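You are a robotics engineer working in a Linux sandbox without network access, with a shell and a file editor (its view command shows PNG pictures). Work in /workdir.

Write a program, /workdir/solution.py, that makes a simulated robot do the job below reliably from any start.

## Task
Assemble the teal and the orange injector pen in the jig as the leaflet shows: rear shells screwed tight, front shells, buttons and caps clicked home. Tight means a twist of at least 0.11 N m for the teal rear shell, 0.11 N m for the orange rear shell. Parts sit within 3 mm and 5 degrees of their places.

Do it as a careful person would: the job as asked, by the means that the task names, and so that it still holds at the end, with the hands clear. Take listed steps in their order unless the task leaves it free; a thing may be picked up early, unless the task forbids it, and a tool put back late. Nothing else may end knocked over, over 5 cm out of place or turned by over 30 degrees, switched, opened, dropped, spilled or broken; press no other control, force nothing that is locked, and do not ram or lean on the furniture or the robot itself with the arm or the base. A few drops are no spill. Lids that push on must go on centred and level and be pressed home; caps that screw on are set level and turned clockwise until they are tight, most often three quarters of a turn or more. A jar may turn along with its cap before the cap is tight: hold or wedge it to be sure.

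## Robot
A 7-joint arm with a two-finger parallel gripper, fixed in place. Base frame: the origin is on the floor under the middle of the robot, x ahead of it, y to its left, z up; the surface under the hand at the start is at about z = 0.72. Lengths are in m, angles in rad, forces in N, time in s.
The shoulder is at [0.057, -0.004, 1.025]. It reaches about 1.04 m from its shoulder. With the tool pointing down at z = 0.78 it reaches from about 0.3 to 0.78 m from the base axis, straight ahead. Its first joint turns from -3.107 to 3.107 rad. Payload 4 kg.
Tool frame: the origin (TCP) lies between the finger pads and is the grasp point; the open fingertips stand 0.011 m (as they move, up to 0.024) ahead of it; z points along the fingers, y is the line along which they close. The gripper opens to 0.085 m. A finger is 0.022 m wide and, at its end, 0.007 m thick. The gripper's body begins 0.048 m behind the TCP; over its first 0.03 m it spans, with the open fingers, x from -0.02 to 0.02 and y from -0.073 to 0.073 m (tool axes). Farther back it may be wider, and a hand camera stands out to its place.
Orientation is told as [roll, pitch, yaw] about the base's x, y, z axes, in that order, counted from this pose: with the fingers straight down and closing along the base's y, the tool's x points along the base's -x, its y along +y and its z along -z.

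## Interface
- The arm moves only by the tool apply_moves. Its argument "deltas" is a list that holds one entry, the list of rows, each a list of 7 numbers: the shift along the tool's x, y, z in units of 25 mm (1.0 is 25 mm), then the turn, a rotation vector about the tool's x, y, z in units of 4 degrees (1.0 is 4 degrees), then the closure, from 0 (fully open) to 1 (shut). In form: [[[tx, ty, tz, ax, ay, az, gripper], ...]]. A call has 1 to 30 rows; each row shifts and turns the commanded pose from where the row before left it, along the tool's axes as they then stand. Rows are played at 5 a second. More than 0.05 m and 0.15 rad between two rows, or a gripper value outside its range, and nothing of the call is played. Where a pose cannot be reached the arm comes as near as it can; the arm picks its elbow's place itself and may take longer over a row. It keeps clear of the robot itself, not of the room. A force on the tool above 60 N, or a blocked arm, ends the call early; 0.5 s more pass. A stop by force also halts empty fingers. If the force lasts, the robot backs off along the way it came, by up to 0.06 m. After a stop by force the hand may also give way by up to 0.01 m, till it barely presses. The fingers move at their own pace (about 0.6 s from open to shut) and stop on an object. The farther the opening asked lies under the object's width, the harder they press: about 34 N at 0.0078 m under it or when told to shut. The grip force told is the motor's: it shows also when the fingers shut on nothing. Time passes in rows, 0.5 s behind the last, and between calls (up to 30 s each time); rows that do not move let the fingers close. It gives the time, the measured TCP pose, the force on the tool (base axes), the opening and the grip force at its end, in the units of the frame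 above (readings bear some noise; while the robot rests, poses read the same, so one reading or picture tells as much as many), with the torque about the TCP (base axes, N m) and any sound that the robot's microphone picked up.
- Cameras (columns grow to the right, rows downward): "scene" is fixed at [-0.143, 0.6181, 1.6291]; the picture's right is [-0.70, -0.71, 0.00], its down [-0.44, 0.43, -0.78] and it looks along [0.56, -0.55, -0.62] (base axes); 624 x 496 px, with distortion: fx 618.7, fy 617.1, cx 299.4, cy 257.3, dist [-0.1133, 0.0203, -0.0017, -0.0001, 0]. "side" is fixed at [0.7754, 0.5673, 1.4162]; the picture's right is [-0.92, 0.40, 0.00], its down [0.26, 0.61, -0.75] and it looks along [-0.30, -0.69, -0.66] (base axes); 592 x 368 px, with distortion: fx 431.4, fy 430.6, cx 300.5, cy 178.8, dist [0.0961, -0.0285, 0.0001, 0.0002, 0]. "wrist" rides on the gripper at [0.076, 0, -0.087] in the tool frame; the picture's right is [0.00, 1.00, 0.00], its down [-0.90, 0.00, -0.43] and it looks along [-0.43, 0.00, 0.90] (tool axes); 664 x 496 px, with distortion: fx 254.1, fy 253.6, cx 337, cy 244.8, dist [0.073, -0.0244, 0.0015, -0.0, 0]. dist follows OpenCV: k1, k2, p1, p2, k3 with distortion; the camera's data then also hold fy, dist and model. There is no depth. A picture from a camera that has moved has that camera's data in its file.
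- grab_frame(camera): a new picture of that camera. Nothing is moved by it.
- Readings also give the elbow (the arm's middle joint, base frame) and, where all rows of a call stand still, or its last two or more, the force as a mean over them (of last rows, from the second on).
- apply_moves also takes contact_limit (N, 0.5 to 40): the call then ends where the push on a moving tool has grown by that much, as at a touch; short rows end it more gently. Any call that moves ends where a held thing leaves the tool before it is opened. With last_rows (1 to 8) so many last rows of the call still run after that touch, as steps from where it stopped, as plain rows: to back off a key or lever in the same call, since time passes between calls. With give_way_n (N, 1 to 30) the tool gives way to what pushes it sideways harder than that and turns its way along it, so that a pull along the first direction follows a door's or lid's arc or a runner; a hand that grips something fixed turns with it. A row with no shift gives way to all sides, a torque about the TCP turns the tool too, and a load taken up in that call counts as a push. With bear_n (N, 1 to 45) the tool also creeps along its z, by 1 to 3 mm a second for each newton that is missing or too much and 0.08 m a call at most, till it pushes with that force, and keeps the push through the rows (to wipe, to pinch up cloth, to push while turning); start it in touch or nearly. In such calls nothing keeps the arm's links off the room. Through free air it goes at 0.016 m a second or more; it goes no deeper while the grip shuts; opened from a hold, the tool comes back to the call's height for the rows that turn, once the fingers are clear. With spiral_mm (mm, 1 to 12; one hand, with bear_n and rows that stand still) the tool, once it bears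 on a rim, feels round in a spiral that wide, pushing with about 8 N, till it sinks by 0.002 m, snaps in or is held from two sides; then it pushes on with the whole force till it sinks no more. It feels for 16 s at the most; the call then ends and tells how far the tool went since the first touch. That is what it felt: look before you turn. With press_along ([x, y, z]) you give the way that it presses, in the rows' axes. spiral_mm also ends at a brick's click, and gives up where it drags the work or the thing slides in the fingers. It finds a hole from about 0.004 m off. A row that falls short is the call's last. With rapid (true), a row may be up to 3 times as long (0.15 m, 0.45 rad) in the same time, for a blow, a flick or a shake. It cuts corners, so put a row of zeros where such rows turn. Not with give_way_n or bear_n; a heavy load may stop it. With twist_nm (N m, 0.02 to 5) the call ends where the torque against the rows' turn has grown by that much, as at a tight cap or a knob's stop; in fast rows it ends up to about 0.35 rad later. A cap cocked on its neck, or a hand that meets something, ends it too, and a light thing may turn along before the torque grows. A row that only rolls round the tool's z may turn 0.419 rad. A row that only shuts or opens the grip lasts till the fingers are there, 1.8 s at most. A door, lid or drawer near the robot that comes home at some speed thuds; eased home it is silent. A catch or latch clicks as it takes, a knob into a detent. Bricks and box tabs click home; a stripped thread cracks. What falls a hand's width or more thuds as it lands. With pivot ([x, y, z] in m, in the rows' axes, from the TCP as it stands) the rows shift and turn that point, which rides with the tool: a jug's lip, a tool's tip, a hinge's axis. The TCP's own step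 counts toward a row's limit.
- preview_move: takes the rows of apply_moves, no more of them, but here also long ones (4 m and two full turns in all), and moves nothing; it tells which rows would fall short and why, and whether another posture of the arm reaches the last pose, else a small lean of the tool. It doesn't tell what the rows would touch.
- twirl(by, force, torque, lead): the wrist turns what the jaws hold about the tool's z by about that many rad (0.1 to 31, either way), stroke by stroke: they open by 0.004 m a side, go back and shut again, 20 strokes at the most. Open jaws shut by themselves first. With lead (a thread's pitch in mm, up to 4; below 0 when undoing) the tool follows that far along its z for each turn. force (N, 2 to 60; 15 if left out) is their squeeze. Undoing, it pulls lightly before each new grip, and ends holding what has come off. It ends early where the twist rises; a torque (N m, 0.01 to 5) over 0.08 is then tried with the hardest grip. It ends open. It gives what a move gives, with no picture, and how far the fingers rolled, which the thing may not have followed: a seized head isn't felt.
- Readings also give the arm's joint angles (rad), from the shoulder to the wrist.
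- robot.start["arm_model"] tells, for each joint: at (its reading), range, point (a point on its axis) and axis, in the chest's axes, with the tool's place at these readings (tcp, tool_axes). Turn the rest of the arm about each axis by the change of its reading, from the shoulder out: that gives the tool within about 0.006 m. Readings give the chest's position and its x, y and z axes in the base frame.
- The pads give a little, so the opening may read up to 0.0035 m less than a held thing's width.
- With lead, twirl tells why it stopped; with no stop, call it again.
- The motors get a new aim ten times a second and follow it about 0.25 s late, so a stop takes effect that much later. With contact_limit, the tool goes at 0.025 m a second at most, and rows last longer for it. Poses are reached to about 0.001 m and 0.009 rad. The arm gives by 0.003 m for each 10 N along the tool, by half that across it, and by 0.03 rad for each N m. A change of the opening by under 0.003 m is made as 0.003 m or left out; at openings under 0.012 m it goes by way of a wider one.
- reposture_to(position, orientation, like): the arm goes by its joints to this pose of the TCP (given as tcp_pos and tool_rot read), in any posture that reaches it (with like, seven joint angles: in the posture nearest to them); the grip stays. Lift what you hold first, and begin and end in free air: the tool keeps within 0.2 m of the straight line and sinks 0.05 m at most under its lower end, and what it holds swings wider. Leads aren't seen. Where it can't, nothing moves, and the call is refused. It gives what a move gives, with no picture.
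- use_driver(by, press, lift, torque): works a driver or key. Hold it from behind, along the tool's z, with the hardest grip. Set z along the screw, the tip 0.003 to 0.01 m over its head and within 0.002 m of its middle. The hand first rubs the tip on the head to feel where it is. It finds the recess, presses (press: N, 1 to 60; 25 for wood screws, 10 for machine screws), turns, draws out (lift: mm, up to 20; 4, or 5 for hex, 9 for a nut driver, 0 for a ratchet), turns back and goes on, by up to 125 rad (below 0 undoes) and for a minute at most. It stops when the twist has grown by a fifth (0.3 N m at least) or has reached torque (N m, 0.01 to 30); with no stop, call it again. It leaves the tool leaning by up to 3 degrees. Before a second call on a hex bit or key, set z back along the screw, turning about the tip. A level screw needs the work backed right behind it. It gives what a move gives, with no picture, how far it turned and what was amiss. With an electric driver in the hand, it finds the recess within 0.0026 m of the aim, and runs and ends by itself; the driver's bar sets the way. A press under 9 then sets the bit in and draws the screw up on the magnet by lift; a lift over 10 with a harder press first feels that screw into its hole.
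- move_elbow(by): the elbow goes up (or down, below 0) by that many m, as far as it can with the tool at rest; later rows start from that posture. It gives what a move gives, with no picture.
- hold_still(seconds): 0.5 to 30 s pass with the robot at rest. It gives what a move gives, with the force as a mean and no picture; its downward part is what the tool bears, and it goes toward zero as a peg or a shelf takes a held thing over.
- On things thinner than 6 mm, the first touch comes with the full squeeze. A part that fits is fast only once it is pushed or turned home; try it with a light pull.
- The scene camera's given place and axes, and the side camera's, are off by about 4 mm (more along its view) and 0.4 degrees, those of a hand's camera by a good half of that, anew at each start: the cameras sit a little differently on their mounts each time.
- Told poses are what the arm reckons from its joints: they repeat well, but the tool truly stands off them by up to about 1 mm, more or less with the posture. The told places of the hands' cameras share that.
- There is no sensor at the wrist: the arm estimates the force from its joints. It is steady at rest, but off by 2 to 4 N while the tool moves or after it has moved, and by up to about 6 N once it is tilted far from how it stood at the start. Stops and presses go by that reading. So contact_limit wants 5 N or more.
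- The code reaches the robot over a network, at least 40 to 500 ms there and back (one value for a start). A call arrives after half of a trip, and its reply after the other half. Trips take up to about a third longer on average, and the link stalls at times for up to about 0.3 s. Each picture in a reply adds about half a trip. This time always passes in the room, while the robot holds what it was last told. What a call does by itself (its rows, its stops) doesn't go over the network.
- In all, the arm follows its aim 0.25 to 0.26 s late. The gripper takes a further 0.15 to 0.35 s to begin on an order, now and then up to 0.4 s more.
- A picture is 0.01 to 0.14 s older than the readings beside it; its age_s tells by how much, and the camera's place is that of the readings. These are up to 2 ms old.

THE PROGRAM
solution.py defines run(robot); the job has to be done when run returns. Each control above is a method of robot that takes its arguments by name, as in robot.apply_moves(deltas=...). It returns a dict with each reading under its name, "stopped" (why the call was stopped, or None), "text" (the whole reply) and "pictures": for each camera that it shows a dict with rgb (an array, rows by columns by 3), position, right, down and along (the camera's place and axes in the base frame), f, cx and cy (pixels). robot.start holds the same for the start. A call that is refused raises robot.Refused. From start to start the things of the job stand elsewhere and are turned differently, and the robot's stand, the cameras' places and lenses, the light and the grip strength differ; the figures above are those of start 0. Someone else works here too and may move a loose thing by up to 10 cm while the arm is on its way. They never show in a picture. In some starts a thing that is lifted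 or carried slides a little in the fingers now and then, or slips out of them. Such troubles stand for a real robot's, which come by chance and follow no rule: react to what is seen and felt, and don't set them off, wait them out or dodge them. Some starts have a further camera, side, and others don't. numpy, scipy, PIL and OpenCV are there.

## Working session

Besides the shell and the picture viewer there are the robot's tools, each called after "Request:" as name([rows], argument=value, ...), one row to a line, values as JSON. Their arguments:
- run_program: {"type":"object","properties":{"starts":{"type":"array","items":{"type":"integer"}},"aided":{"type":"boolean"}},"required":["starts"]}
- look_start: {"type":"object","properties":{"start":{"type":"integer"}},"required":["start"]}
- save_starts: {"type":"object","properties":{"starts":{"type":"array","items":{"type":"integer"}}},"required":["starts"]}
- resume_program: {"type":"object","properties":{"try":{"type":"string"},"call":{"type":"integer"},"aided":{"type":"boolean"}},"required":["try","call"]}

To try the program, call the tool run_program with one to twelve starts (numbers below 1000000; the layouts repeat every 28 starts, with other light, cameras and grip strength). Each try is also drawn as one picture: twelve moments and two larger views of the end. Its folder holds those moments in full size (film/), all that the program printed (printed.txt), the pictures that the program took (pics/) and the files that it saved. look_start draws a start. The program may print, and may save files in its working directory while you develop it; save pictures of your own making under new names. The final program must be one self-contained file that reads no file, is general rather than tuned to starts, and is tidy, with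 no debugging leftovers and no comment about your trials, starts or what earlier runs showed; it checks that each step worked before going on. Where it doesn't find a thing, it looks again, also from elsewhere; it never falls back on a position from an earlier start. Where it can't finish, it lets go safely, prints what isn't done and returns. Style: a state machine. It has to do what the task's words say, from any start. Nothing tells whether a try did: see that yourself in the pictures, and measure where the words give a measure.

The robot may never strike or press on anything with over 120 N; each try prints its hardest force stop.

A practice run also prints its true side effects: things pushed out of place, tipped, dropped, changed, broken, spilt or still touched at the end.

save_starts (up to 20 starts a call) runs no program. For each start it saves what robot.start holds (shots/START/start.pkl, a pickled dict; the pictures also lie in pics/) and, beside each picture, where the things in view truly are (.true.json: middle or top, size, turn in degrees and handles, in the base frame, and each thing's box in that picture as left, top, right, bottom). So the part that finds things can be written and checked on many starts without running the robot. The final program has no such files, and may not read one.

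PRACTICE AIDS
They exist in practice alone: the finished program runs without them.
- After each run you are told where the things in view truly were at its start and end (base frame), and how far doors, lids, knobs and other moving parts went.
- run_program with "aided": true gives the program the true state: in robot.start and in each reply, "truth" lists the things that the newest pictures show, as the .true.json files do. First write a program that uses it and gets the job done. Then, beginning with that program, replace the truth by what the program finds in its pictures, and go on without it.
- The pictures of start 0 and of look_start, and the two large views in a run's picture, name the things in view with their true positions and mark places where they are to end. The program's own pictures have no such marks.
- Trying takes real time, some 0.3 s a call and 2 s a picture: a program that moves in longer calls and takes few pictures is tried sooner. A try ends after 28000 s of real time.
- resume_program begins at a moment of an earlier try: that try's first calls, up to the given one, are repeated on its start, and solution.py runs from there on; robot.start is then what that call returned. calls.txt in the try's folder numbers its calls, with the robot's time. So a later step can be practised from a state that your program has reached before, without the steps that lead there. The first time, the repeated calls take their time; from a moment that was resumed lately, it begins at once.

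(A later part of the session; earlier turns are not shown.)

Request:
run_program(starts=[1,3,6,7,11,14,15,16,20,23,24,26])

```text
start 1: the program ran to its end; ended at 45 s after 27 calls; force stops 0; side effects: none; picture: runs/014_start1/film.png
truly, at the start (base frame, m): teal nose cap middle [0.526, 0.055, 0.748], turned -78.0 degrees; teal labelled syringe middle [0.494, 0.261, 0.761], turned 20.0 degrees; plunger rod middle [0.746, 0.136, 0.749], turned -75.0 degrees; drive spring middle [0.76, 0.284, 0.737], turned -81.0 degrees; orange nose cap middle [0.591, -0.184, 0.748], turned -106.0 degrees; orange labelled syringe middle [0.597, -0.104, 0.773], turned -4.0 degrees; plunger rod middle [0.647, -0.035, 0.761], turned 128.0 degrees; drive spring middle [0.488, -0.307, 0.737], turned -149.0 degrees; teal front shell middle [0.562, 0.185, 0.767], turned -78.0 degrees; teal rear shell middle [0.623, 0.198, 0.774], turned -78.0 degrees; teal trigger button middle [0.501, 0.172, 0.74], turned -78.0 degrees; teal safety cap middle [0.587, 0.068, 0.743], turned -78.0 degrees; orange front shell middle [0.618, -0.317, 0.767], turned -106.0 degrees; orange rear shell middle [0.677, -0.334, 0.774], turned -106.0 degrees; orange trigger button middle [0.558, -0.3, 0.74], turned -106.0 degrees; orange safety cap middle [0.65, -0.201, 0.743], turned -106.0 degrees
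truly, at the end (base frame, m): teal nose cap middle [0.526, 0.055, 0.748], turned -78.0 degrees; teal labelled syringe middle [0.494, 0.261, 0.761], turned 20.0 degrees; plunger rod middle [0.746, 0.136, 0.749], turned -75.0 degrees; drive spring middle [0.76, 0.284, 0.737], turned -81.0 degrees; orange nose cap middle [0.591, -0.184, 0.748], turned -106.0 degrees; orange labelled syringe middle [0.597, -0.104, 0.773], turned -4.0 degrees; plunger rod middle [0.647, -0.035, 0.761], turned 128.0 degrees; drive spring middle [0.488, -0.307, 0.737], turned -149.0 degrees; teal front shell middle [0.562, 0.185, 0.767], turned -78.0 degrees; teal rear shell middle [0.623, 0.198, 0.774], turned -78.0 degrees; teal trigger button middle [0.501, 0.172, 0.74], turned -78.0 degrees; teal safety cap middle [0.587, 0.068, 0.743], turned -78.0 degrees; orange front shell middle [0.618, -0.317, 0.767], turned -106.0 degrees; orange rear shell middle [0.677, -0.334, 0.774], turned -106.0 degrees; orange trigger button middle [0.558, -0.3, 0.74], turned -106.0 degrees; orange safety cap middle [0.65, -0.201, 0.743], turned -106.0 degrees

start 3: the program ran to its end; ended at 31 s after 27 calls; force stops 0; side effects: none; picture: runs/014_start3/film.png
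truly, at the start (base frame, m): teal nose cap middle [0.648, 0.21, 0.748], turned -99.0 degrees; teal labelled syringe middle [0.58, 0.105, 0.761], turned 26.0 degrees; plunger rod middle [0.578, 0.058, 0.749], turned -20.0 degrees; drive spring middle [0.568, 0.365, 0.737], turned -5.0 degrees; orange nose cap middle [0.652, -0.098, 0.748], turned -95.0 degrees; orange labelled syringe middle [0.799, -0.119, 0.773], turned 173.0 degrees; plunger rod middle [0.707, -0.283, 0.749], turned -115.0 degrees; drive spring middle [0.67, 0.087, 0.749], turned -102.0 degrees; teal front shell middle [0.727, 0.319, 0.767], turned -99.0 degrees; teal rear shell middle [0.788, 0.31, 0.774], turned -99.0 degrees; teal trigger button middle [0.665, 0.328, 0.74], turned -99.0 degrees; teal safety cap middle [0.709, 0.2, 0.743], turned -99.0 degrees; orange front shell middle [0.704, -0.223, 0.767], turned -95.0 degrees; orange rear shell middle [0.765, -0.228, 0.774], turned -95.0 degrees; orange trigger button middle [0.642, -0.218, 0.74], turned -95.0 degrees; orange safety cap middle [0.714, -0.103, 0.743], turned -95.0 degrees
truly, at the end (base frame, m): teal nose cap middle [0.648, 0.21, 0.748], turned -99.0 degrees; teal labelled syringe middle [0.58, 0.105, 0.761], turned 26.0 degrees; plunger rod middle [0.578, 0.058, 0.749], turned -20.0 degrees; drive spring middle [0.568, 0.365, 0.737], turned -5.0 degrees; orange nose cap middle [0.652, -0.098, 0.748], turned -95.0 degrees; orange labelled syringe middle [0.799, -0.119, 0.773], turned 173.0 degrees; plunger rod middle [0.707, -0.283, 0.749], turned -115.0 degrees; drive spring middle [0.67, 0.087, 0.749], turned -102.0 degrees; teal front shell middle [0.727, 0.319, 0.767], turned -99.0 degrees; teal rear shell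 middle [0.788, 0.31, 0.774], turned -99.0 degrees; teal trigger button middle [0.665, 0.328, 0.74], turned -99.0 degrees; teal safety cap middle [0.709, 0.2, 0.743], turned -99.0 degrees; orange front shell middle [0.704, -0.223, 0.767], turned -95.0 degrees; orange rear shell middle [0.765, -0.228, 0.774], turned -95.0 degrees; orange trigger button middle [0.642, -0.218, 0.74], turned -95.0 degrees; orange safety cap middle [0.714, -0.103, 0.743], turned -95.0 degrees

start 6: the program ran to its end; ended at 37 s after 27 calls; force stops 0; side effects: none; picture: runs/014_start6/film.png
truly, at the start (base frame, m): teal nose cap middle [0.573, 0.15, 0.748], turned -90.0 degrees; teal labelled syringe middle [0.518, 0.312, 0.761], turned 10.0 degrees; plunger rod middle [0.741, 0.265, 0.749], turned -115.0 degrees; drive spring middle [0.738, 0.061, 0.737], turned 21.0 degrees; orange nose cap middle [0.543, -0.178, 0.748], turned -83.0 degrees; orange labelled syringe middle [0.565, -0.021, 0.761], turned -60.0 degrees; plunger rod middle [0.742, -0.224, 0.729], turned -85.0 degrees; drive spring middle [0.675, -0.009, 0.737], turned 125.0 degrees; teal front shell middle [0.635, 0.27, 0.767], turned -90.0 degrees; teal rear shell middle [0.697, 0.27, 0.774], turned -90.0 degrees; teal trigger button middle [0.573, 0.27, 0.74], turned -90.0 degrees; teal safety cap middle [0.635, 0.15, 0.743], turned -90.0 degrees; orange front shell middle [0.621, -0.289, 0.767], turned -83.0 degrees; orange rear shell middle [0.682, -0.281, 0.774], turned -83.0 degrees; orange trigger button middle [0.541, -0.285, 0.74], turned -145.0 degrees; orange safety cap middle [0.605, -0.17, 0.743], turned -83.0 degrees
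truly, at the end (base frame, m): teal nose cap middle [0.573, 0.15, 0.748], turned -90.0 degrees; teal labelled syringe middle [0.518, 0.312, 0.761], turned 10.0 degrees; plunger rod middle [0.741, 0.265, 0.749], turned -115.0 degrees; drive spring middle [0.738, 0.061, 0.737], turned 21.0 degrees; orange nose cap middle [0.543, -0.178, 0.748], turned -83.0 degrees; orange labelled syringe middle [0.565, -0.021, 0.761], turned -60.0 degrees; plunger rod middle [0.742, -0.224, 0.729], turned -85.0 degrees; drive spring middle [0.675, -0.009, 0.737], turned 125.0 degrees; teal front shell middle [0.635, 0.27, 0.767], turned -90.0 degrees; teal rear shell middle [0.697, 0.27, 0.774], turned -90.0 degrees; teal trigger button middle [0.573, 0.27, 0.74], turned -90.0 degrees; teal safety cap middle [0.635, 0.15, 0.743], turned -90.0 degrees; orange front shell middle [0.621, -0.289, 0.767], turned -83.0 degrees; orange rear shell middle [0.682, -0.281, 0.774], turned -83.0 degrees; orange trigger button middle [0.541, -0.285, 0.74], turned -145.0 degrees; orange safety cap middle [0.605, -0.17, 0.743], turned -83.0 degrees

start 7: the program ran to its end; ended at 39 s after 27 calls; force stops 0; side effects: none; picture: runs/014_start7/film.png
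truly, at the start (base frame, m): teal nose cap middle [0.539, 0.163, 0.748], turned -111.0 degrees; teal labelled syringe middle [0.636, 0.037, 0.761], turned -127.0 degrees; plunger rod middle [0.778, -0.042, 0.749], turned 96.0 degrees; drive spring middle [0.68, 0.152, 0.749], turned 137.0 degrees; orange nose cap middle [0.624, -0.178, 0.748], turned -88.0 degrees; orange labelled syringe middle [0.728, 0.003, 0.773], turned -104.0 degrees; plunger rod middle [0.604, -0.053, 0.749], turned 73.0 degrees; drive spring middle [0.648, -0.065, 0.737], turned 123.0 degrees; teal front shell middle [0.639, 0.253, 0.767], turned -111.0 degrees; teal rear shell middle [0.697, 0.231, 0.774], turned -111.0 degrees; teal trigger button middle [0.575, 0.294, 0.74], turned -66.0 degrees; teal safety cap middle [0.597, 0.141, 0.743], turned -111.0 degrees; orange front shell middle [0.689, -0.296, 0.767], turned -88.0 degrees; orange rear shell middle [0.751, -0.294, 0.774], turned -88.0 degrees; orange trigger button middle [0.627, -0.298, 0.74], turned -88.0 degrees; orange safety cap middle [0.686, -0.176, 0.743], turned -88.0 degrees
truly, at the end (base frame, m): teal nose cap middle [0.539, 0.163, 0.748], turned -111.0 degrees; teal labelled syringe middle [0.636, 0.037, 0.761], turned -127.0 degrees; plunger rod middle [0.778, -0.042, 0.749], turned 96.0 degrees; drive spring middle [0.68, 0.152, 0.749], turned 137.0 degrees; orange nose cap middle [0.624, -0.178, 0.748], turned -88.0 degrees; orange labelled syringe middle [0.728, 0.003, 0.773], turned -104.0 degrees; plunger rod middle [0.604, -0.053, 0.749], turned 73.0 degrees; drive spring middle [0.648, -0.065, 0.737], turned 123.0 degrees; teal front shell middle [0.639, 0.253, 0.767], turned -111.0 degrees; teal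 rear shell middle [0.697, 0.231, 0.774], turned -111.0 degrees; teal trigger button middle [0.575, 0.294, 0.74], turned -66.0 degrees; teal safety cap middle [0.597, 0.141, 0.743], turned -111.0 degrees; orange front shell middle [0.689, -0.296, 0.767], turned -88.0 degrees; orange rear shell middle [0.751, -0.294, 0.774], turned -88.0 degrees; orange trigger button middle [0.627, -0.298, 0.74], turned -88.0 degrees; orange safety cap middle [0.686, -0.176, 0.743], turned -88.0 degrees

start 11: the program ran to its end; ended at 31 s after 27 calls; force stops 0; side effects: none; picture: runs/014_start11/film.png
truly, at the start (base frame, m): teal nose cap middle [0.572, 0.12, 0.748], turned -58.0 degrees; teal labelled syringe middle [0.678, -0.044, 0.773], turned -35.0 degrees; plunger rod middle [0.721, -0.042, 0.749], turned 156.0 degrees; drive spring middle [0.823, 0.149, 0.737], turned -147.0 degrees; orange nose cap middle [0.614, -0.165, 0.748], turned -73.0 degrees; orange labelled syringe middle [0.55, -0.228, 0.761], turned -176.0 degrees; plunger rod middle [0.68, 0.047, 0.761], turned 70.0 degrees; drive spring middle [0.626, -0.36, 0.737], turned -168.0 degrees; teal front shell middle [0.56, 0.254, 0.767], turned -58.0 degrees; teal rear shell middle [0.613, 0.287, 0.774], turned -58.0 degrees; teal trigger button middle [0.509, 0.203, 0.74], turned -122.0 degrees; teal safety cap middle [0.625, 0.153, 0.743], turned -58.0 degrees; orange front shell middle [0.707, -0.262, 0.767], turned -73.0 degrees; orange rear shell middle [0.767, -0.245, 0.774], turned -73.0 degrees; orange trigger button middle [0.629, -0.266, 0.74], turned 6.0 degrees; orange safety cap middle [0.673, -0.147, 0.743], turned -73.0 degrees
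truly, at the end (base frame, m): teal nose cap middle [0.572, 0.12, 0.748], turned -58.0 degrees; teal labelled syringe middle [0.678, -0.044, 0.773], turned -35.0 degrees; plunger rod middle [0.721, -0.042, 0.749], turned 156.0 degrees; drive spring middle [0.823, 0.149, 0.737], turned -147.0 degrees; orange nose cap middle [0.614, -0.165, 0.748], turned -73.0 degrees; orange labelled syringe middle [0.55, -0.228, 0.761], turned -176.0 degrees; plunger rod middle [0.68, 0.047, 0.761], turned 70.0 degrees; drive spring middle [0.626, -0.36, 0.737], turned -168.0 degrees; teal front shell middle [0.56, 0.254, 0.767], turned -58.0 degrees; teal rear shell middle [0.613, 0.287, 0.774], turned -58.0 degrees; teal trigger button middle [0.509, 0.203, 0.74], turned -122.0 degrees; teal safety cap middle [0.625, 0.153, 0.743], turned -58.0 degrees; orange front shell middle [0.707, -0.262, 0.767], turned -73.0 degrees; orange rear shell middle [0.767, -0.245, 0.774], turned -73.0 degrees; orange trigger button middle [0.629, -0.266, 0.74], turned 6.0 degrees; orange safety cap middle [0.673, -0.147, 0.743], turned -73.0 degrees

start 14: the program ran to its end; ended at 34 s after 27 calls; force stops 0; side effects: none; picture: runs/014_start14/film.png
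truly, at the start (base frame, m): teal nose cap middle [0.472, 0.078, 0.748], turned -112.0 degrees; teal labelled syringe middle [0.665, -0.203, 0.761], turned 82.0 degrees; plunger rod middle [0.632, 0.091, 0.761], turned 49.0 degrees; drive spring middle [0.721, 0.156, 0.737], turned 164.0 degrees; orange nose cap middle [0.484, -0.338, 0.748], turned -106.0 degrees; orange labelled syringe middle [0.491, -0.382, 0.773], turned 150.0 degrees; plunger rod middle [0.727, -0.324, 0.749], turned -127.0 degrees; drive spring middle [0.463, -0.061, 0.737], turned -85.0 degrees; teal front shell middle [0.574, 0.166, 0.767], turned -112.0 degrees; teal rear shell middle [0.632, 0.143, 0.774], turned -112.0 degrees; teal trigger button middle [0.517, 0.189, 0.74], turned -112.0 degrees; teal safety cap middle [0.53, 0.055, 0.743], turned -112.0 degrees; orange front shell middle [0.511, -0.471, 0.767], turned -106.0 degrees; orange rear shell middle [0.57, -0.488, 0.774], turned -106.0 degrees; orange trigger button middle [0.451, -0.454, 0.74], turned -106.0 degrees; orange safety cap middle [0.543, -0.355, 0.743], turned -106.0 degrees
truly, at the end (base frame, m): teal nose cap middle [0.472, 0.078, 0.748], turned -112.0 degrees; teal labelled syringe middle [0.665, -0.203, 0.761], turned 82.0 degrees; plunger rod middle [0.632, 0.091, 0.761], turned 49.0 degrees; drive spring middle [0.721, 0.156, 0.737], turned 164.0 degrees; orange nose cap middle [0.484, -0.338, 0.748], turned -106.0 degrees; orange labelled syringe middle [0.491, -0.382, 0.773], turned 150.0 degrees; plunger rod middle [0.727, -0.324, 0.749], turned -127.0 degrees; drive spring middle [0.463, -0.061, 0.737], turned -85.0 degrees; teal front shell middle [0.574, 0.166, 0.767], turned -112.0 degrees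; teal rear shell middle [0.632, 0.143, 0.774], turned -112.0 degrees; teal trigger button middle [0.517, 0.189, 0.74], turned -112.0 degrees; teal safety cap middle [0.53, 0.055, 0.743], turned -112.0 degrees; orange front shell middle [0.511, -0.471, 0.767], turned -106.0 degrees; orange rear shell middle [0.57, -0.488, 0.774], turned -106.0 degrees; orange trigger button middle [0.451, -0.454, 0.74], turned -106.0 degrees; orange safety cap middle [0.543, -0.355, 0.743], turned -106.0 degrees

start 15: the program ran to its end; ended at 50 s after 27 calls; force stops 0; side effects: none; picture: runs/014_start15/film.png
truly, at the start (base frame, m): teal nose cap middle [0.469, 0.136, 0.748], turned -90.0 degrees; teal labelled syringe middle [0.468, 0.075, 0.761], turned -144.0 degrees; plunger rod middle [0.436, -0.033, 0.749], turned 99.0 degrees; drive spring middle [0.734, 0.262, 0.737], turned 15.0 degrees; orange nose cap middle [0.549, -0.197, 0.748], turned -95.0 degrees; orange labelled syringe middle [0.462, -0.311, 0.761], turned 105.0 degrees; plunger rod middle [0.502, -0.15, 0.729], turned 89.0 degrees; drive spring middle [0.645, -0.005, 0.737], turned -98.0 degrees; teal front shell middle [0.531, 0.256, 0.767], turned -90.0 degrees; teal rear shell middle [0.593, 0.257, 0.774], turned -90.0 degrees; teal trigger button middle [0.454, 0.266, 0.74], turned 128.0 degrees; teal safety cap middle [0.531, 0.136, 0.743], turned -90.0 degrees; orange front shell middle [0.601, -0.322, 0.767], turned -95.0 degrees; orange rear shell middle [0.662, -0.327, 0.774], turned -95.0 degrees; orange trigger button middle [0.532, -0.298, 0.74], turned 67.0 degrees; orange safety cap middle [0.611, -0.202, 0.743], turned -95.0 degrees
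truly, at the end (base frame, m): teal nose cap middle [0.469, 0.136, 0.748], turned -90.0 degrees; teal labelled syringe middle [0.468, 0.075, 0.761], turned -144.0 degrees; plunger rod middle [0.436, -0.033, 0.749], turned 99.0 degrees; drive spring middle [0.734, 0.262, 0.737], turned 15.0 degrees; orange nose cap middle [0.549, -0.197, 0.748], turned -95.0 degrees; orange labelled syringe middle [0.462, -0.311, 0.761], turned 105.0 degrees; plunger rod middle [0.502, -0.15, 0.729], turned 89.0 degrees; drive spring middle [0.645, -0.005, 0.737], turned -98.0 degrees; teal front shell middle [0.531, 0.256, 0.767], turned -90.0 degrees; teal rear shell middle [0.593, 0.257, 0.774], turned -90.0 degrees; teal trigger button middle [0.454, 0.266, 0.74], turned 128.0 degrees; teal safety cap middle [0.531, 0.136, 0.743], turned -90.0 degrees; orange front shell middle [0.601, -0.322, 0.767], turned -95.0 degrees; orange rear shell middle [0.662, -0.327, 0.774], turned -95.0 degrees; orange trigger button middle [0.532, -0.298, 0.74], turned 67.0 degrees; orange safety cap middle [0.611, -0.202, 0.743], turned -95.0 degrees

start 16: the program ran to its end; ended at 31 s after 27 calls; force stops 0; side effects: none; picture: runs/014_start16/film.png
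truly, at the start (base frame, m): teal nose cap middle [0.531, 0.173, 0.748], turned -128.0 degrees; teal labelled syringe middle [0.529, -0.012, 0.761], turned -89.0 degrees; plunger rod middle [0.618, 0.114, 0.761], turned 171.0 degrees; drive spring middle [0.718, -0.058, 0.737], turned -145.0 degrees; orange nose cap middle [0.443, -0.244, 0.748], turned -76.0 degrees; orange labelled syringe middle [0.714, -0.413, 0.761], turned 114.0 degrees; plunger rod middle [0.65, -0.107, 0.761], turned -107.0 degrees; drive spring middle [0.413, -0.336, 0.728], turned 105.0 degrees; teal front shell middle [0.654, 0.23, 0.767], turned -128.0 degrees; teal rear shell middle [0.703, 0.192, 0.774], turned -128.0 degrees; teal trigger button middle [0.626, 0.273, 0.74], turned 101.0 degrees; teal safety cap middle [0.58, 0.135, 0.743], turned -128.0 degrees; orange front shell middle [0.533, -0.345, 0.767], turned -76.0 degrees; orange rear shell middle [0.593, -0.33, 0.774], turned -76.0 degrees; orange trigger button middle [0.473, -0.36, 0.74], turned -76.0 degrees; orange safety cap middle [0.503, -0.229, 0.743], turned -76.0 degrees
truly, at the end (base frame, m): teal nose cap middle [0.531, 0.173, 0.748], turned -128.0 degrees; teal labelled syringe middle [0.529, -0.012, 0.761], turned -89.0 degrees; plunger rod middle [0.618, 0.114, 0.761], turned 171.0 degrees; drive spring middle [0.718, -0.058, 0.737], turned -145.0 degrees; orange nose cap middle [0.443, -0.244, 0.748], turned -76.0 degrees; orange labelled syringe middle [0.714, -0.413, 0.761], turned 114.0 degrees; plunger rod middle [0.65, -0.107, 0.761], turned -107.0 degrees; drive spring middle [0.413, -0.336, 0.728], turned 105.0 degrees; teal front shell middle [0.654, 0.23, 0.767], turned -128.0 degrees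; teal rear shell middle [0.703, 0.192, 0.774], turned -128.0 degrees; teal trigger button middle [0.626, 0.273, 0.74], turned 101.0 degrees; teal safety cap middle [0.58, 0.135, 0.743], turned -128.0 degrees; orange front shell middle [0.533, -0.345, 0.767], turned -76.0 degrees; orange rear shell middle [0.593, -0.33, 0.774], turned -76.0 degrees; orange trigger button middle [0.473, -0.36, 0.74], turned -76.0 degrees; orange safety cap middle [0.503, -0.229, 0.743], turned -76.0 degrees

start 20: the program ran to its end; ended at 43 s after 27 calls; force stops 0; side effects: none; picture: runs/014_start20/film.png
truly, at the start (base frame, m): teal nose cap middle [0.544, 0.343, 0.748], turned -89.0 degrees; teal labelled syringe middle [0.783, 0.423, 0.761], turned -56.0 degrees; plunger rod middle [0.626, 0.131, 0.761], turned -137.0 degrees; drive spring middle [0.716, 0.185, 0.737], turned -102.0 degrees; orange nose cap middle [0.542, -0.075, 0.748], turned -55.0 degrees; orange labelled syringe middle [0.515, 0.199, 0.761], turned -113.0 degrees; plunger rod middle [0.685, 0.005, 0.749], turned 99.0 degrees; drive spring middle [0.65, 0.208, 0.749], turned 7.0 degrees; teal front shell middle [0.604, 0.464, 0.767], turned -89.0 degrees; teal rear shell middle [0.666, 0.465, 0.774], turned -89.0 degrees; teal trigger button middle [0.558, 0.454, 0.74], turned 153.0 degrees; teal safety cap middle [0.606, 0.344, 0.743], turned -89.0 degrees; orange front shell middle [0.662, -0.137, 0.767], turned -55.0 degrees; orange rear shell middle [0.699, -0.112, 0.775], turned -136.0 degrees; orange trigger button middle [0.611, -0.173, 0.74], turned -55.0 degrees; orange safety cap middle [0.592, -0.039, 0.743], turned -55.0 degrees
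truly, at the end (base frame, m): teal nose cap middle [0.544, 0.343, 0.748], turned -89.0 degrees; teal labelled syringe middle [0.783, 0.423, 0.761], turned -56.0 degrees; plunger rod middle [0.626, 0.131, 0.761], turned -137.0 degrees; drive spring middle [0.716, 0.185, 0.737], turned -102.0 degrees; orange nose cap middle [0.542, -0.075, 0.748], turned -55.0 degrees; orange labelled syringe middle [0.515, 0.199, 0.761], turned -113.0 degrees; plunger rod middle [0.685, 0.005, 0.749], turned 99.0 degrees; drive spring middle [0.65, 0.208, 0.749], turned 7.0 degrees; teal front shell middle [0.604, 0.464, 0.767], turned -89.0 degrees; teal rear shell middle [0.666, 0.465, 0.774], turned -89.0 degrees; teal trigger button middle [0.558, 0.454, 0.74], turned 153.0 degrees; teal safety cap middle [0.606, 0.344, 0.743], turned -89.0 degrees; orange front shell middle [0.662, -0.137, 0.767], turned -55.0 degrees; orange rear shell middle [0.699, -0.112, 0.775], turned -136.0 degrees; orange trigger button middle [0.611, -0.173, 0.74], turned -55.0 degrees; orange safety cap middle [0.592, -0.039, 0.743], turned -55.0 degrees

start 23: the program ran to its end; ended at 36 s after 27 calls; force stops 0; side effects: none; picture: runs/014_start23/film.png
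truly, at the start (base frame, m): teal nose cap middle [0.649, 0.113, 0.748], turned -91.0 degrees; teal labelled syringe middle [0.85, 0.283, 0.761], turned -113.0 degrees; plunger rod middle [0.573, 0.116, 0.749], turned 133.0 degrees; drive spring middle [0.724, -0.13, 0.749], turned -115.0 degrees; orange nose cap middle [0.623, -0.224, 0.748], turned -112.0 degrees; orange labelled syringe middle [0.83, -0.036, 0.761], turned -50.0 degrees; plunger rod middle [0.656, 0.023, 0.749], turned 124.0 degrees; drive spring middle [0.731, -0.062, 0.749], turned 81.0 degrees; teal front shell middle [0.712, 0.232, 0.767], turned -91.0 degrees; teal rear shell middle [0.774, 0.232, 0.774], turned -91.0 degrees; teal trigger button middle [0.65, 0.233, 0.74], turned -91.0 degrees; teal safety cap middle [0.711, 0.112, 0.743], turned -91.0 degrees; orange front shell middle [0.634, -0.359, 0.767], turned -112.0 degrees; orange rear shell middle [0.691, -0.382, 0.774], turned -112.0 degrees; orange trigger button middle [0.577, -0.335, 0.74], turned -112.0 degrees; orange safety cap middle [0.68, -0.248, 0.743], turned -112.0 degrees
truly, at the end (base frame, m): teal nose cap middle [0.649, 0.113, 0.748], turned -91.0 degrees; teal labelled syringe middle [0.85, 0.283, 0.761], turned -113.0 degrees; plunger rod middle [0.573, 0.116, 0.749], turned 133.0 degrees; drive spring middle [0.724, -0.13, 0.749], turned -115.0 degrees; orange nose cap middle [0.623, -0.224, 0.748], turned -112.0 degrees; orange labelled syringe middle [0.83, -0.036, 0.761], turned -50.0 degrees; plunger rod middle [0.656, 0.023, 0.749], turned 124.0 degrees; drive spring middle [0.731, -0.062, 0.749], turned 81.0 degrees; teal front shell middle [0.712, 0.232, 0.767], turned -91.0 degrees; teal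 rear shell middle [0.774, 0.232, 0.774], turned -91.0 degrees; teal trigger button middle [0.65, 0.233, 0.74], turned -91.0 degrees; teal safety cap middle [0.711, 0.112, 0.743], turned -91.0 degrees; orange front shell middle [0.634, -0.359, 0.767], turned -112.0 degrees; orange rear shell middle [0.691, -0.382, 0.774], turned -112.0 degrees; orange trigger button middle [0.577, -0.335, 0.74], turned -112.0 degrees; orange safety cap middle [0.68, -0.248, 0.743], turned -112.0 degrees

start 24: the program ran to its end; ended at 37 s after 27 calls; force stops 0; side effects: none; picture: runs/014_start24/film.png
truly, at the start (base frame, m): teal nose cap middle [0.65, 0.286, 0.748], turned -99.0 degrees; teal labelled syringe middle [0.858, 0.258, 0.761], turned -108.0 degrees; plunger rod middle [0.583, 0.22, 0.749], turned -146.0 degrees; drive spring middle [0.586, 0.395, 0.737], turned -73.0 degrees; orange nose cap middle [0.598, -0.112, 0.748], turned -75.0 degrees; orange labelled syringe middle [0.728, 0.108, 0.773], turned -177.0 degrees; plunger rod middle [0.647, 0.072, 0.749], turned 64.0 degrees; drive spring middle [0.784, 0.179, 0.737], turned -36.0 degrees; teal front shell middle [0.73, 0.395, 0.767], turned -99.0 degrees; teal rear shell middle [0.791, 0.386, 0.774], turned -99.0 degrees; teal trigger button middle [0.668, 0.405, 0.74], turned -99.0 degrees; teal safety cap middle [0.711, 0.277, 0.743], turned -99.0 degrees; orange front shell middle [0.689, -0.212, 0.767], turned -75.0 degrees; orange rear shell middle [0.749, -0.196, 0.774], turned -75.0 degrees; orange trigger button middle [0.608, -0.222, 0.74], turned 131.0 degrees; orange safety cap middle [0.658, -0.096, 0.743], turned -75.0 degrees
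truly, at the end (base frame, m): teal nose cap middle [0.65, 0.286, 0.748], turned -99.0 degrees; teal labelled syringe middle [0.858, 0.258, 0.761], turned -108.0 degrees; plunger rod middle [0.583, 0.22, 0.749], turned -146.0 degrees; drive spring middle [0.586, 0.395, 0.737], turned -73.0 degrees; orange nose cap middle [0.598, -0.112, 0.748], turned -75.0 degrees; orange labelled syringe middle [0.728, 0.108, 0.773], turned -177.0 degrees; plunger rod middle [0.647, 0.072, 0.749], turned 64.0 degrees; drive spring middle [0.784, 0.179, 0.737], turned -36.0 degrees; teal front shell middle [0.73, 0.395, 0.767], turned -99.0 degrees; teal rear shell middle [0.791, 0.386, 0.774], turned -99.0 degrees; teal trigger button middle [0.668, 0.405, 0.74], turned -99.0 degrees; teal safety cap middle [0.711, 0.277, 0.743], turned -99.0 degrees; orange front shell middle [0.689, -0.212, 0.767], turned -75.0 degrees; orange rear shell middle [0.749, -0.196, 0.774], turned -75.0 degrees; orange trigger button middle [0.608, -0.222, 0.74], turned 131.0 degrees; orange safety cap middle [0.658, -0.096, 0.743], turned -75.0 degrees

start 26: the program ran to its end; ended at 39 s after 27 calls; force stops 0; side effects: none; picture: runs/014_start26/film.png
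truly, at the start (base frame, m): teal nose cap middle [0.491, 0.26, 0.748], turned -80.0 degrees; teal labelled syringe middle [0.651, 0.152, 0.761], turned -139.0 degrees; plunger rod middle [0.447, 0.046, 0.749], turned 30.0 degrees; drive spring middle [0.598, 0.2, 0.728], turned -172.0 degrees; orange nose cap middle [0.456, -0.099, 0.748], turned -78.0 degrees; orange labelled syringe middle [0.684, -0.26, 0.761], turned -142.0 degrees; plunger rod middle [0.514, 0.174, 0.749], turned -24.0 degrees; drive spring middle [0.57, 0.08, 0.749], turned -8.0 degrees; teal front shell middle [0.531, 0.389, 0.767], turned -80.0 degrees; teal rear shell middle [0.592, 0.4, 0.774], turned -80.0 degrees; teal trigger button middle [0.47, 0.378, 0.74], turned -80.0 degrees; teal safety cap middle [0.552, 0.271, 0.743], turned -80.0 degrees; orange front shell middle [0.542, -0.204, 0.767], turned -78.0 degrees; orange rear shell middle [0.602, -0.191, 0.774], turned -78.0 degrees; orange trigger button middle [0.482, -0.199, 0.74], turned 66.0 degrees; orange safety cap middle [0.517, -0.086, 0.743], turned -78.0 degrees
truly, at the end (base frame, m): teal nose cap middle [0.491, 0.26, 0.748], turned -80.0 degrees; teal labelled syringe middle [0.651, 0.152, 0.761], turned -139.0 degrees; plunger rod middle [0.447, 0.046, 0.749], turned 30.0 degrees; drive spring middle [0.598, 0.2, 0.728], turned -172.0 degrees; orange nose cap middle [0.456, -0.099, 0.748], turned -78.0 degrees; orange labelled syringe middle [0.684, -0.26, 0.761], turned -142.0 degrees; plunger rod middle [0.514, 0.174, 0.749], turned -24.0 degrees; drive spring middle [0.57, 0.08, 0.749], turned -8.0 degrees; teal front shell middle [0.531, 0.389, 0.767], turned -80.0 degrees; teal rear shell middle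 [0.592, 0.4, 0.774], turned -80.0 degrees; teal trigger button middle [0.47, 0.378, 0.74], turned -80.0 degrees; teal safety cap middle [0.552, 0.271, 0.743], turned -80.0 degrees; orange front shell middle [0.542, -0.204, 0.767], turned -78.0 degrees; orange rear shell middle [0.602, -0.191, 0.774], turned -78.0 degrees; orange trigger button middle [0.482, -0.199, 0.74], turned 66.0 degrees; orange safety cap middle [0.517, -0.086, 0.743], turned -78.0 degrees
```

```bash
cd /workdir; ls runs; cat $(ls -d runs/*start24 | tail -1)/printed.txt | grep .
```

```text
003_start2
004_start0
005_start0
006_start2
007_start15
008_start2
009_start2
010_start2
011_start2
012_start2
013_start2
014_start1
014_start11
014_start14
014_start15
014_start16
014_start20
014_start23
014_start24
014_start26
014_start3
014_start6
014_start7
[-0.2  0.1  0. ] 9.3 [-0.764, 0.506, 0.276, 1.552, -0.145, 1.103, -1.346] None
[-0.2  0.9 -0.4] 11.2 [-0.525, 0.476, 0.164, 1.593, -0.082, 1.079, -1.428] None
[-0.5  0.2 -0.2] 13.1 [-0.291, 0.459, 0.044, 1.618, -0.019, 1.065, -1.513] None
[-0.6  0.5  0.2] 15.1 [-0.031, 0.456, -0.044, 1.625, 0.023, 1.061, -1.587] None
[-0.7  0.1  0. ] 17.0 [0.208, 0.469, -0.161, 1.611, 0.082, 1.068, -1.681] None
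[-0.6 -0.  -0.5] 19.1 [0.475, 0.494, -0.241, 1.581, 0.129, 1.082, -1.752] None
[-1.6  0.   0.3] 21.1 [0.724, 0.531, -0.344, 1.534, 0.192, 1.11, -1.833] None
[-0.8 -0.5  0.3] 26.4 [0.372, 0.972, -0.941, 0.948, 0.731, 1.504, 1.131] None
[-1.1 -0.8 -0.1] 28.5 [0.08, 0.944, -0.918, 0.998, 0.707, 1.475, 1.147] None
[-1.1 -0.5 -0.6] 30.6 [-0.209, 0.927, -0.892, 1.023, 0.674, 1.452, 1.178] None
[-0.7 -0.4  0. ] 32.6 [-0.485, 0.916, -0.859, 1.021, 0.649, 1.442, 1.218] None
[-1.  -0.8  0.1] 34.7 [-0.756, 0.922, -0.838, 0.995, 0.639, 1.452, 1.258] None
[-0.7 -0.8 -0.1] 36.8 [-1.009, 0.93, -0.798, 0.948, 0.618, 1.461, 1.307] None
```

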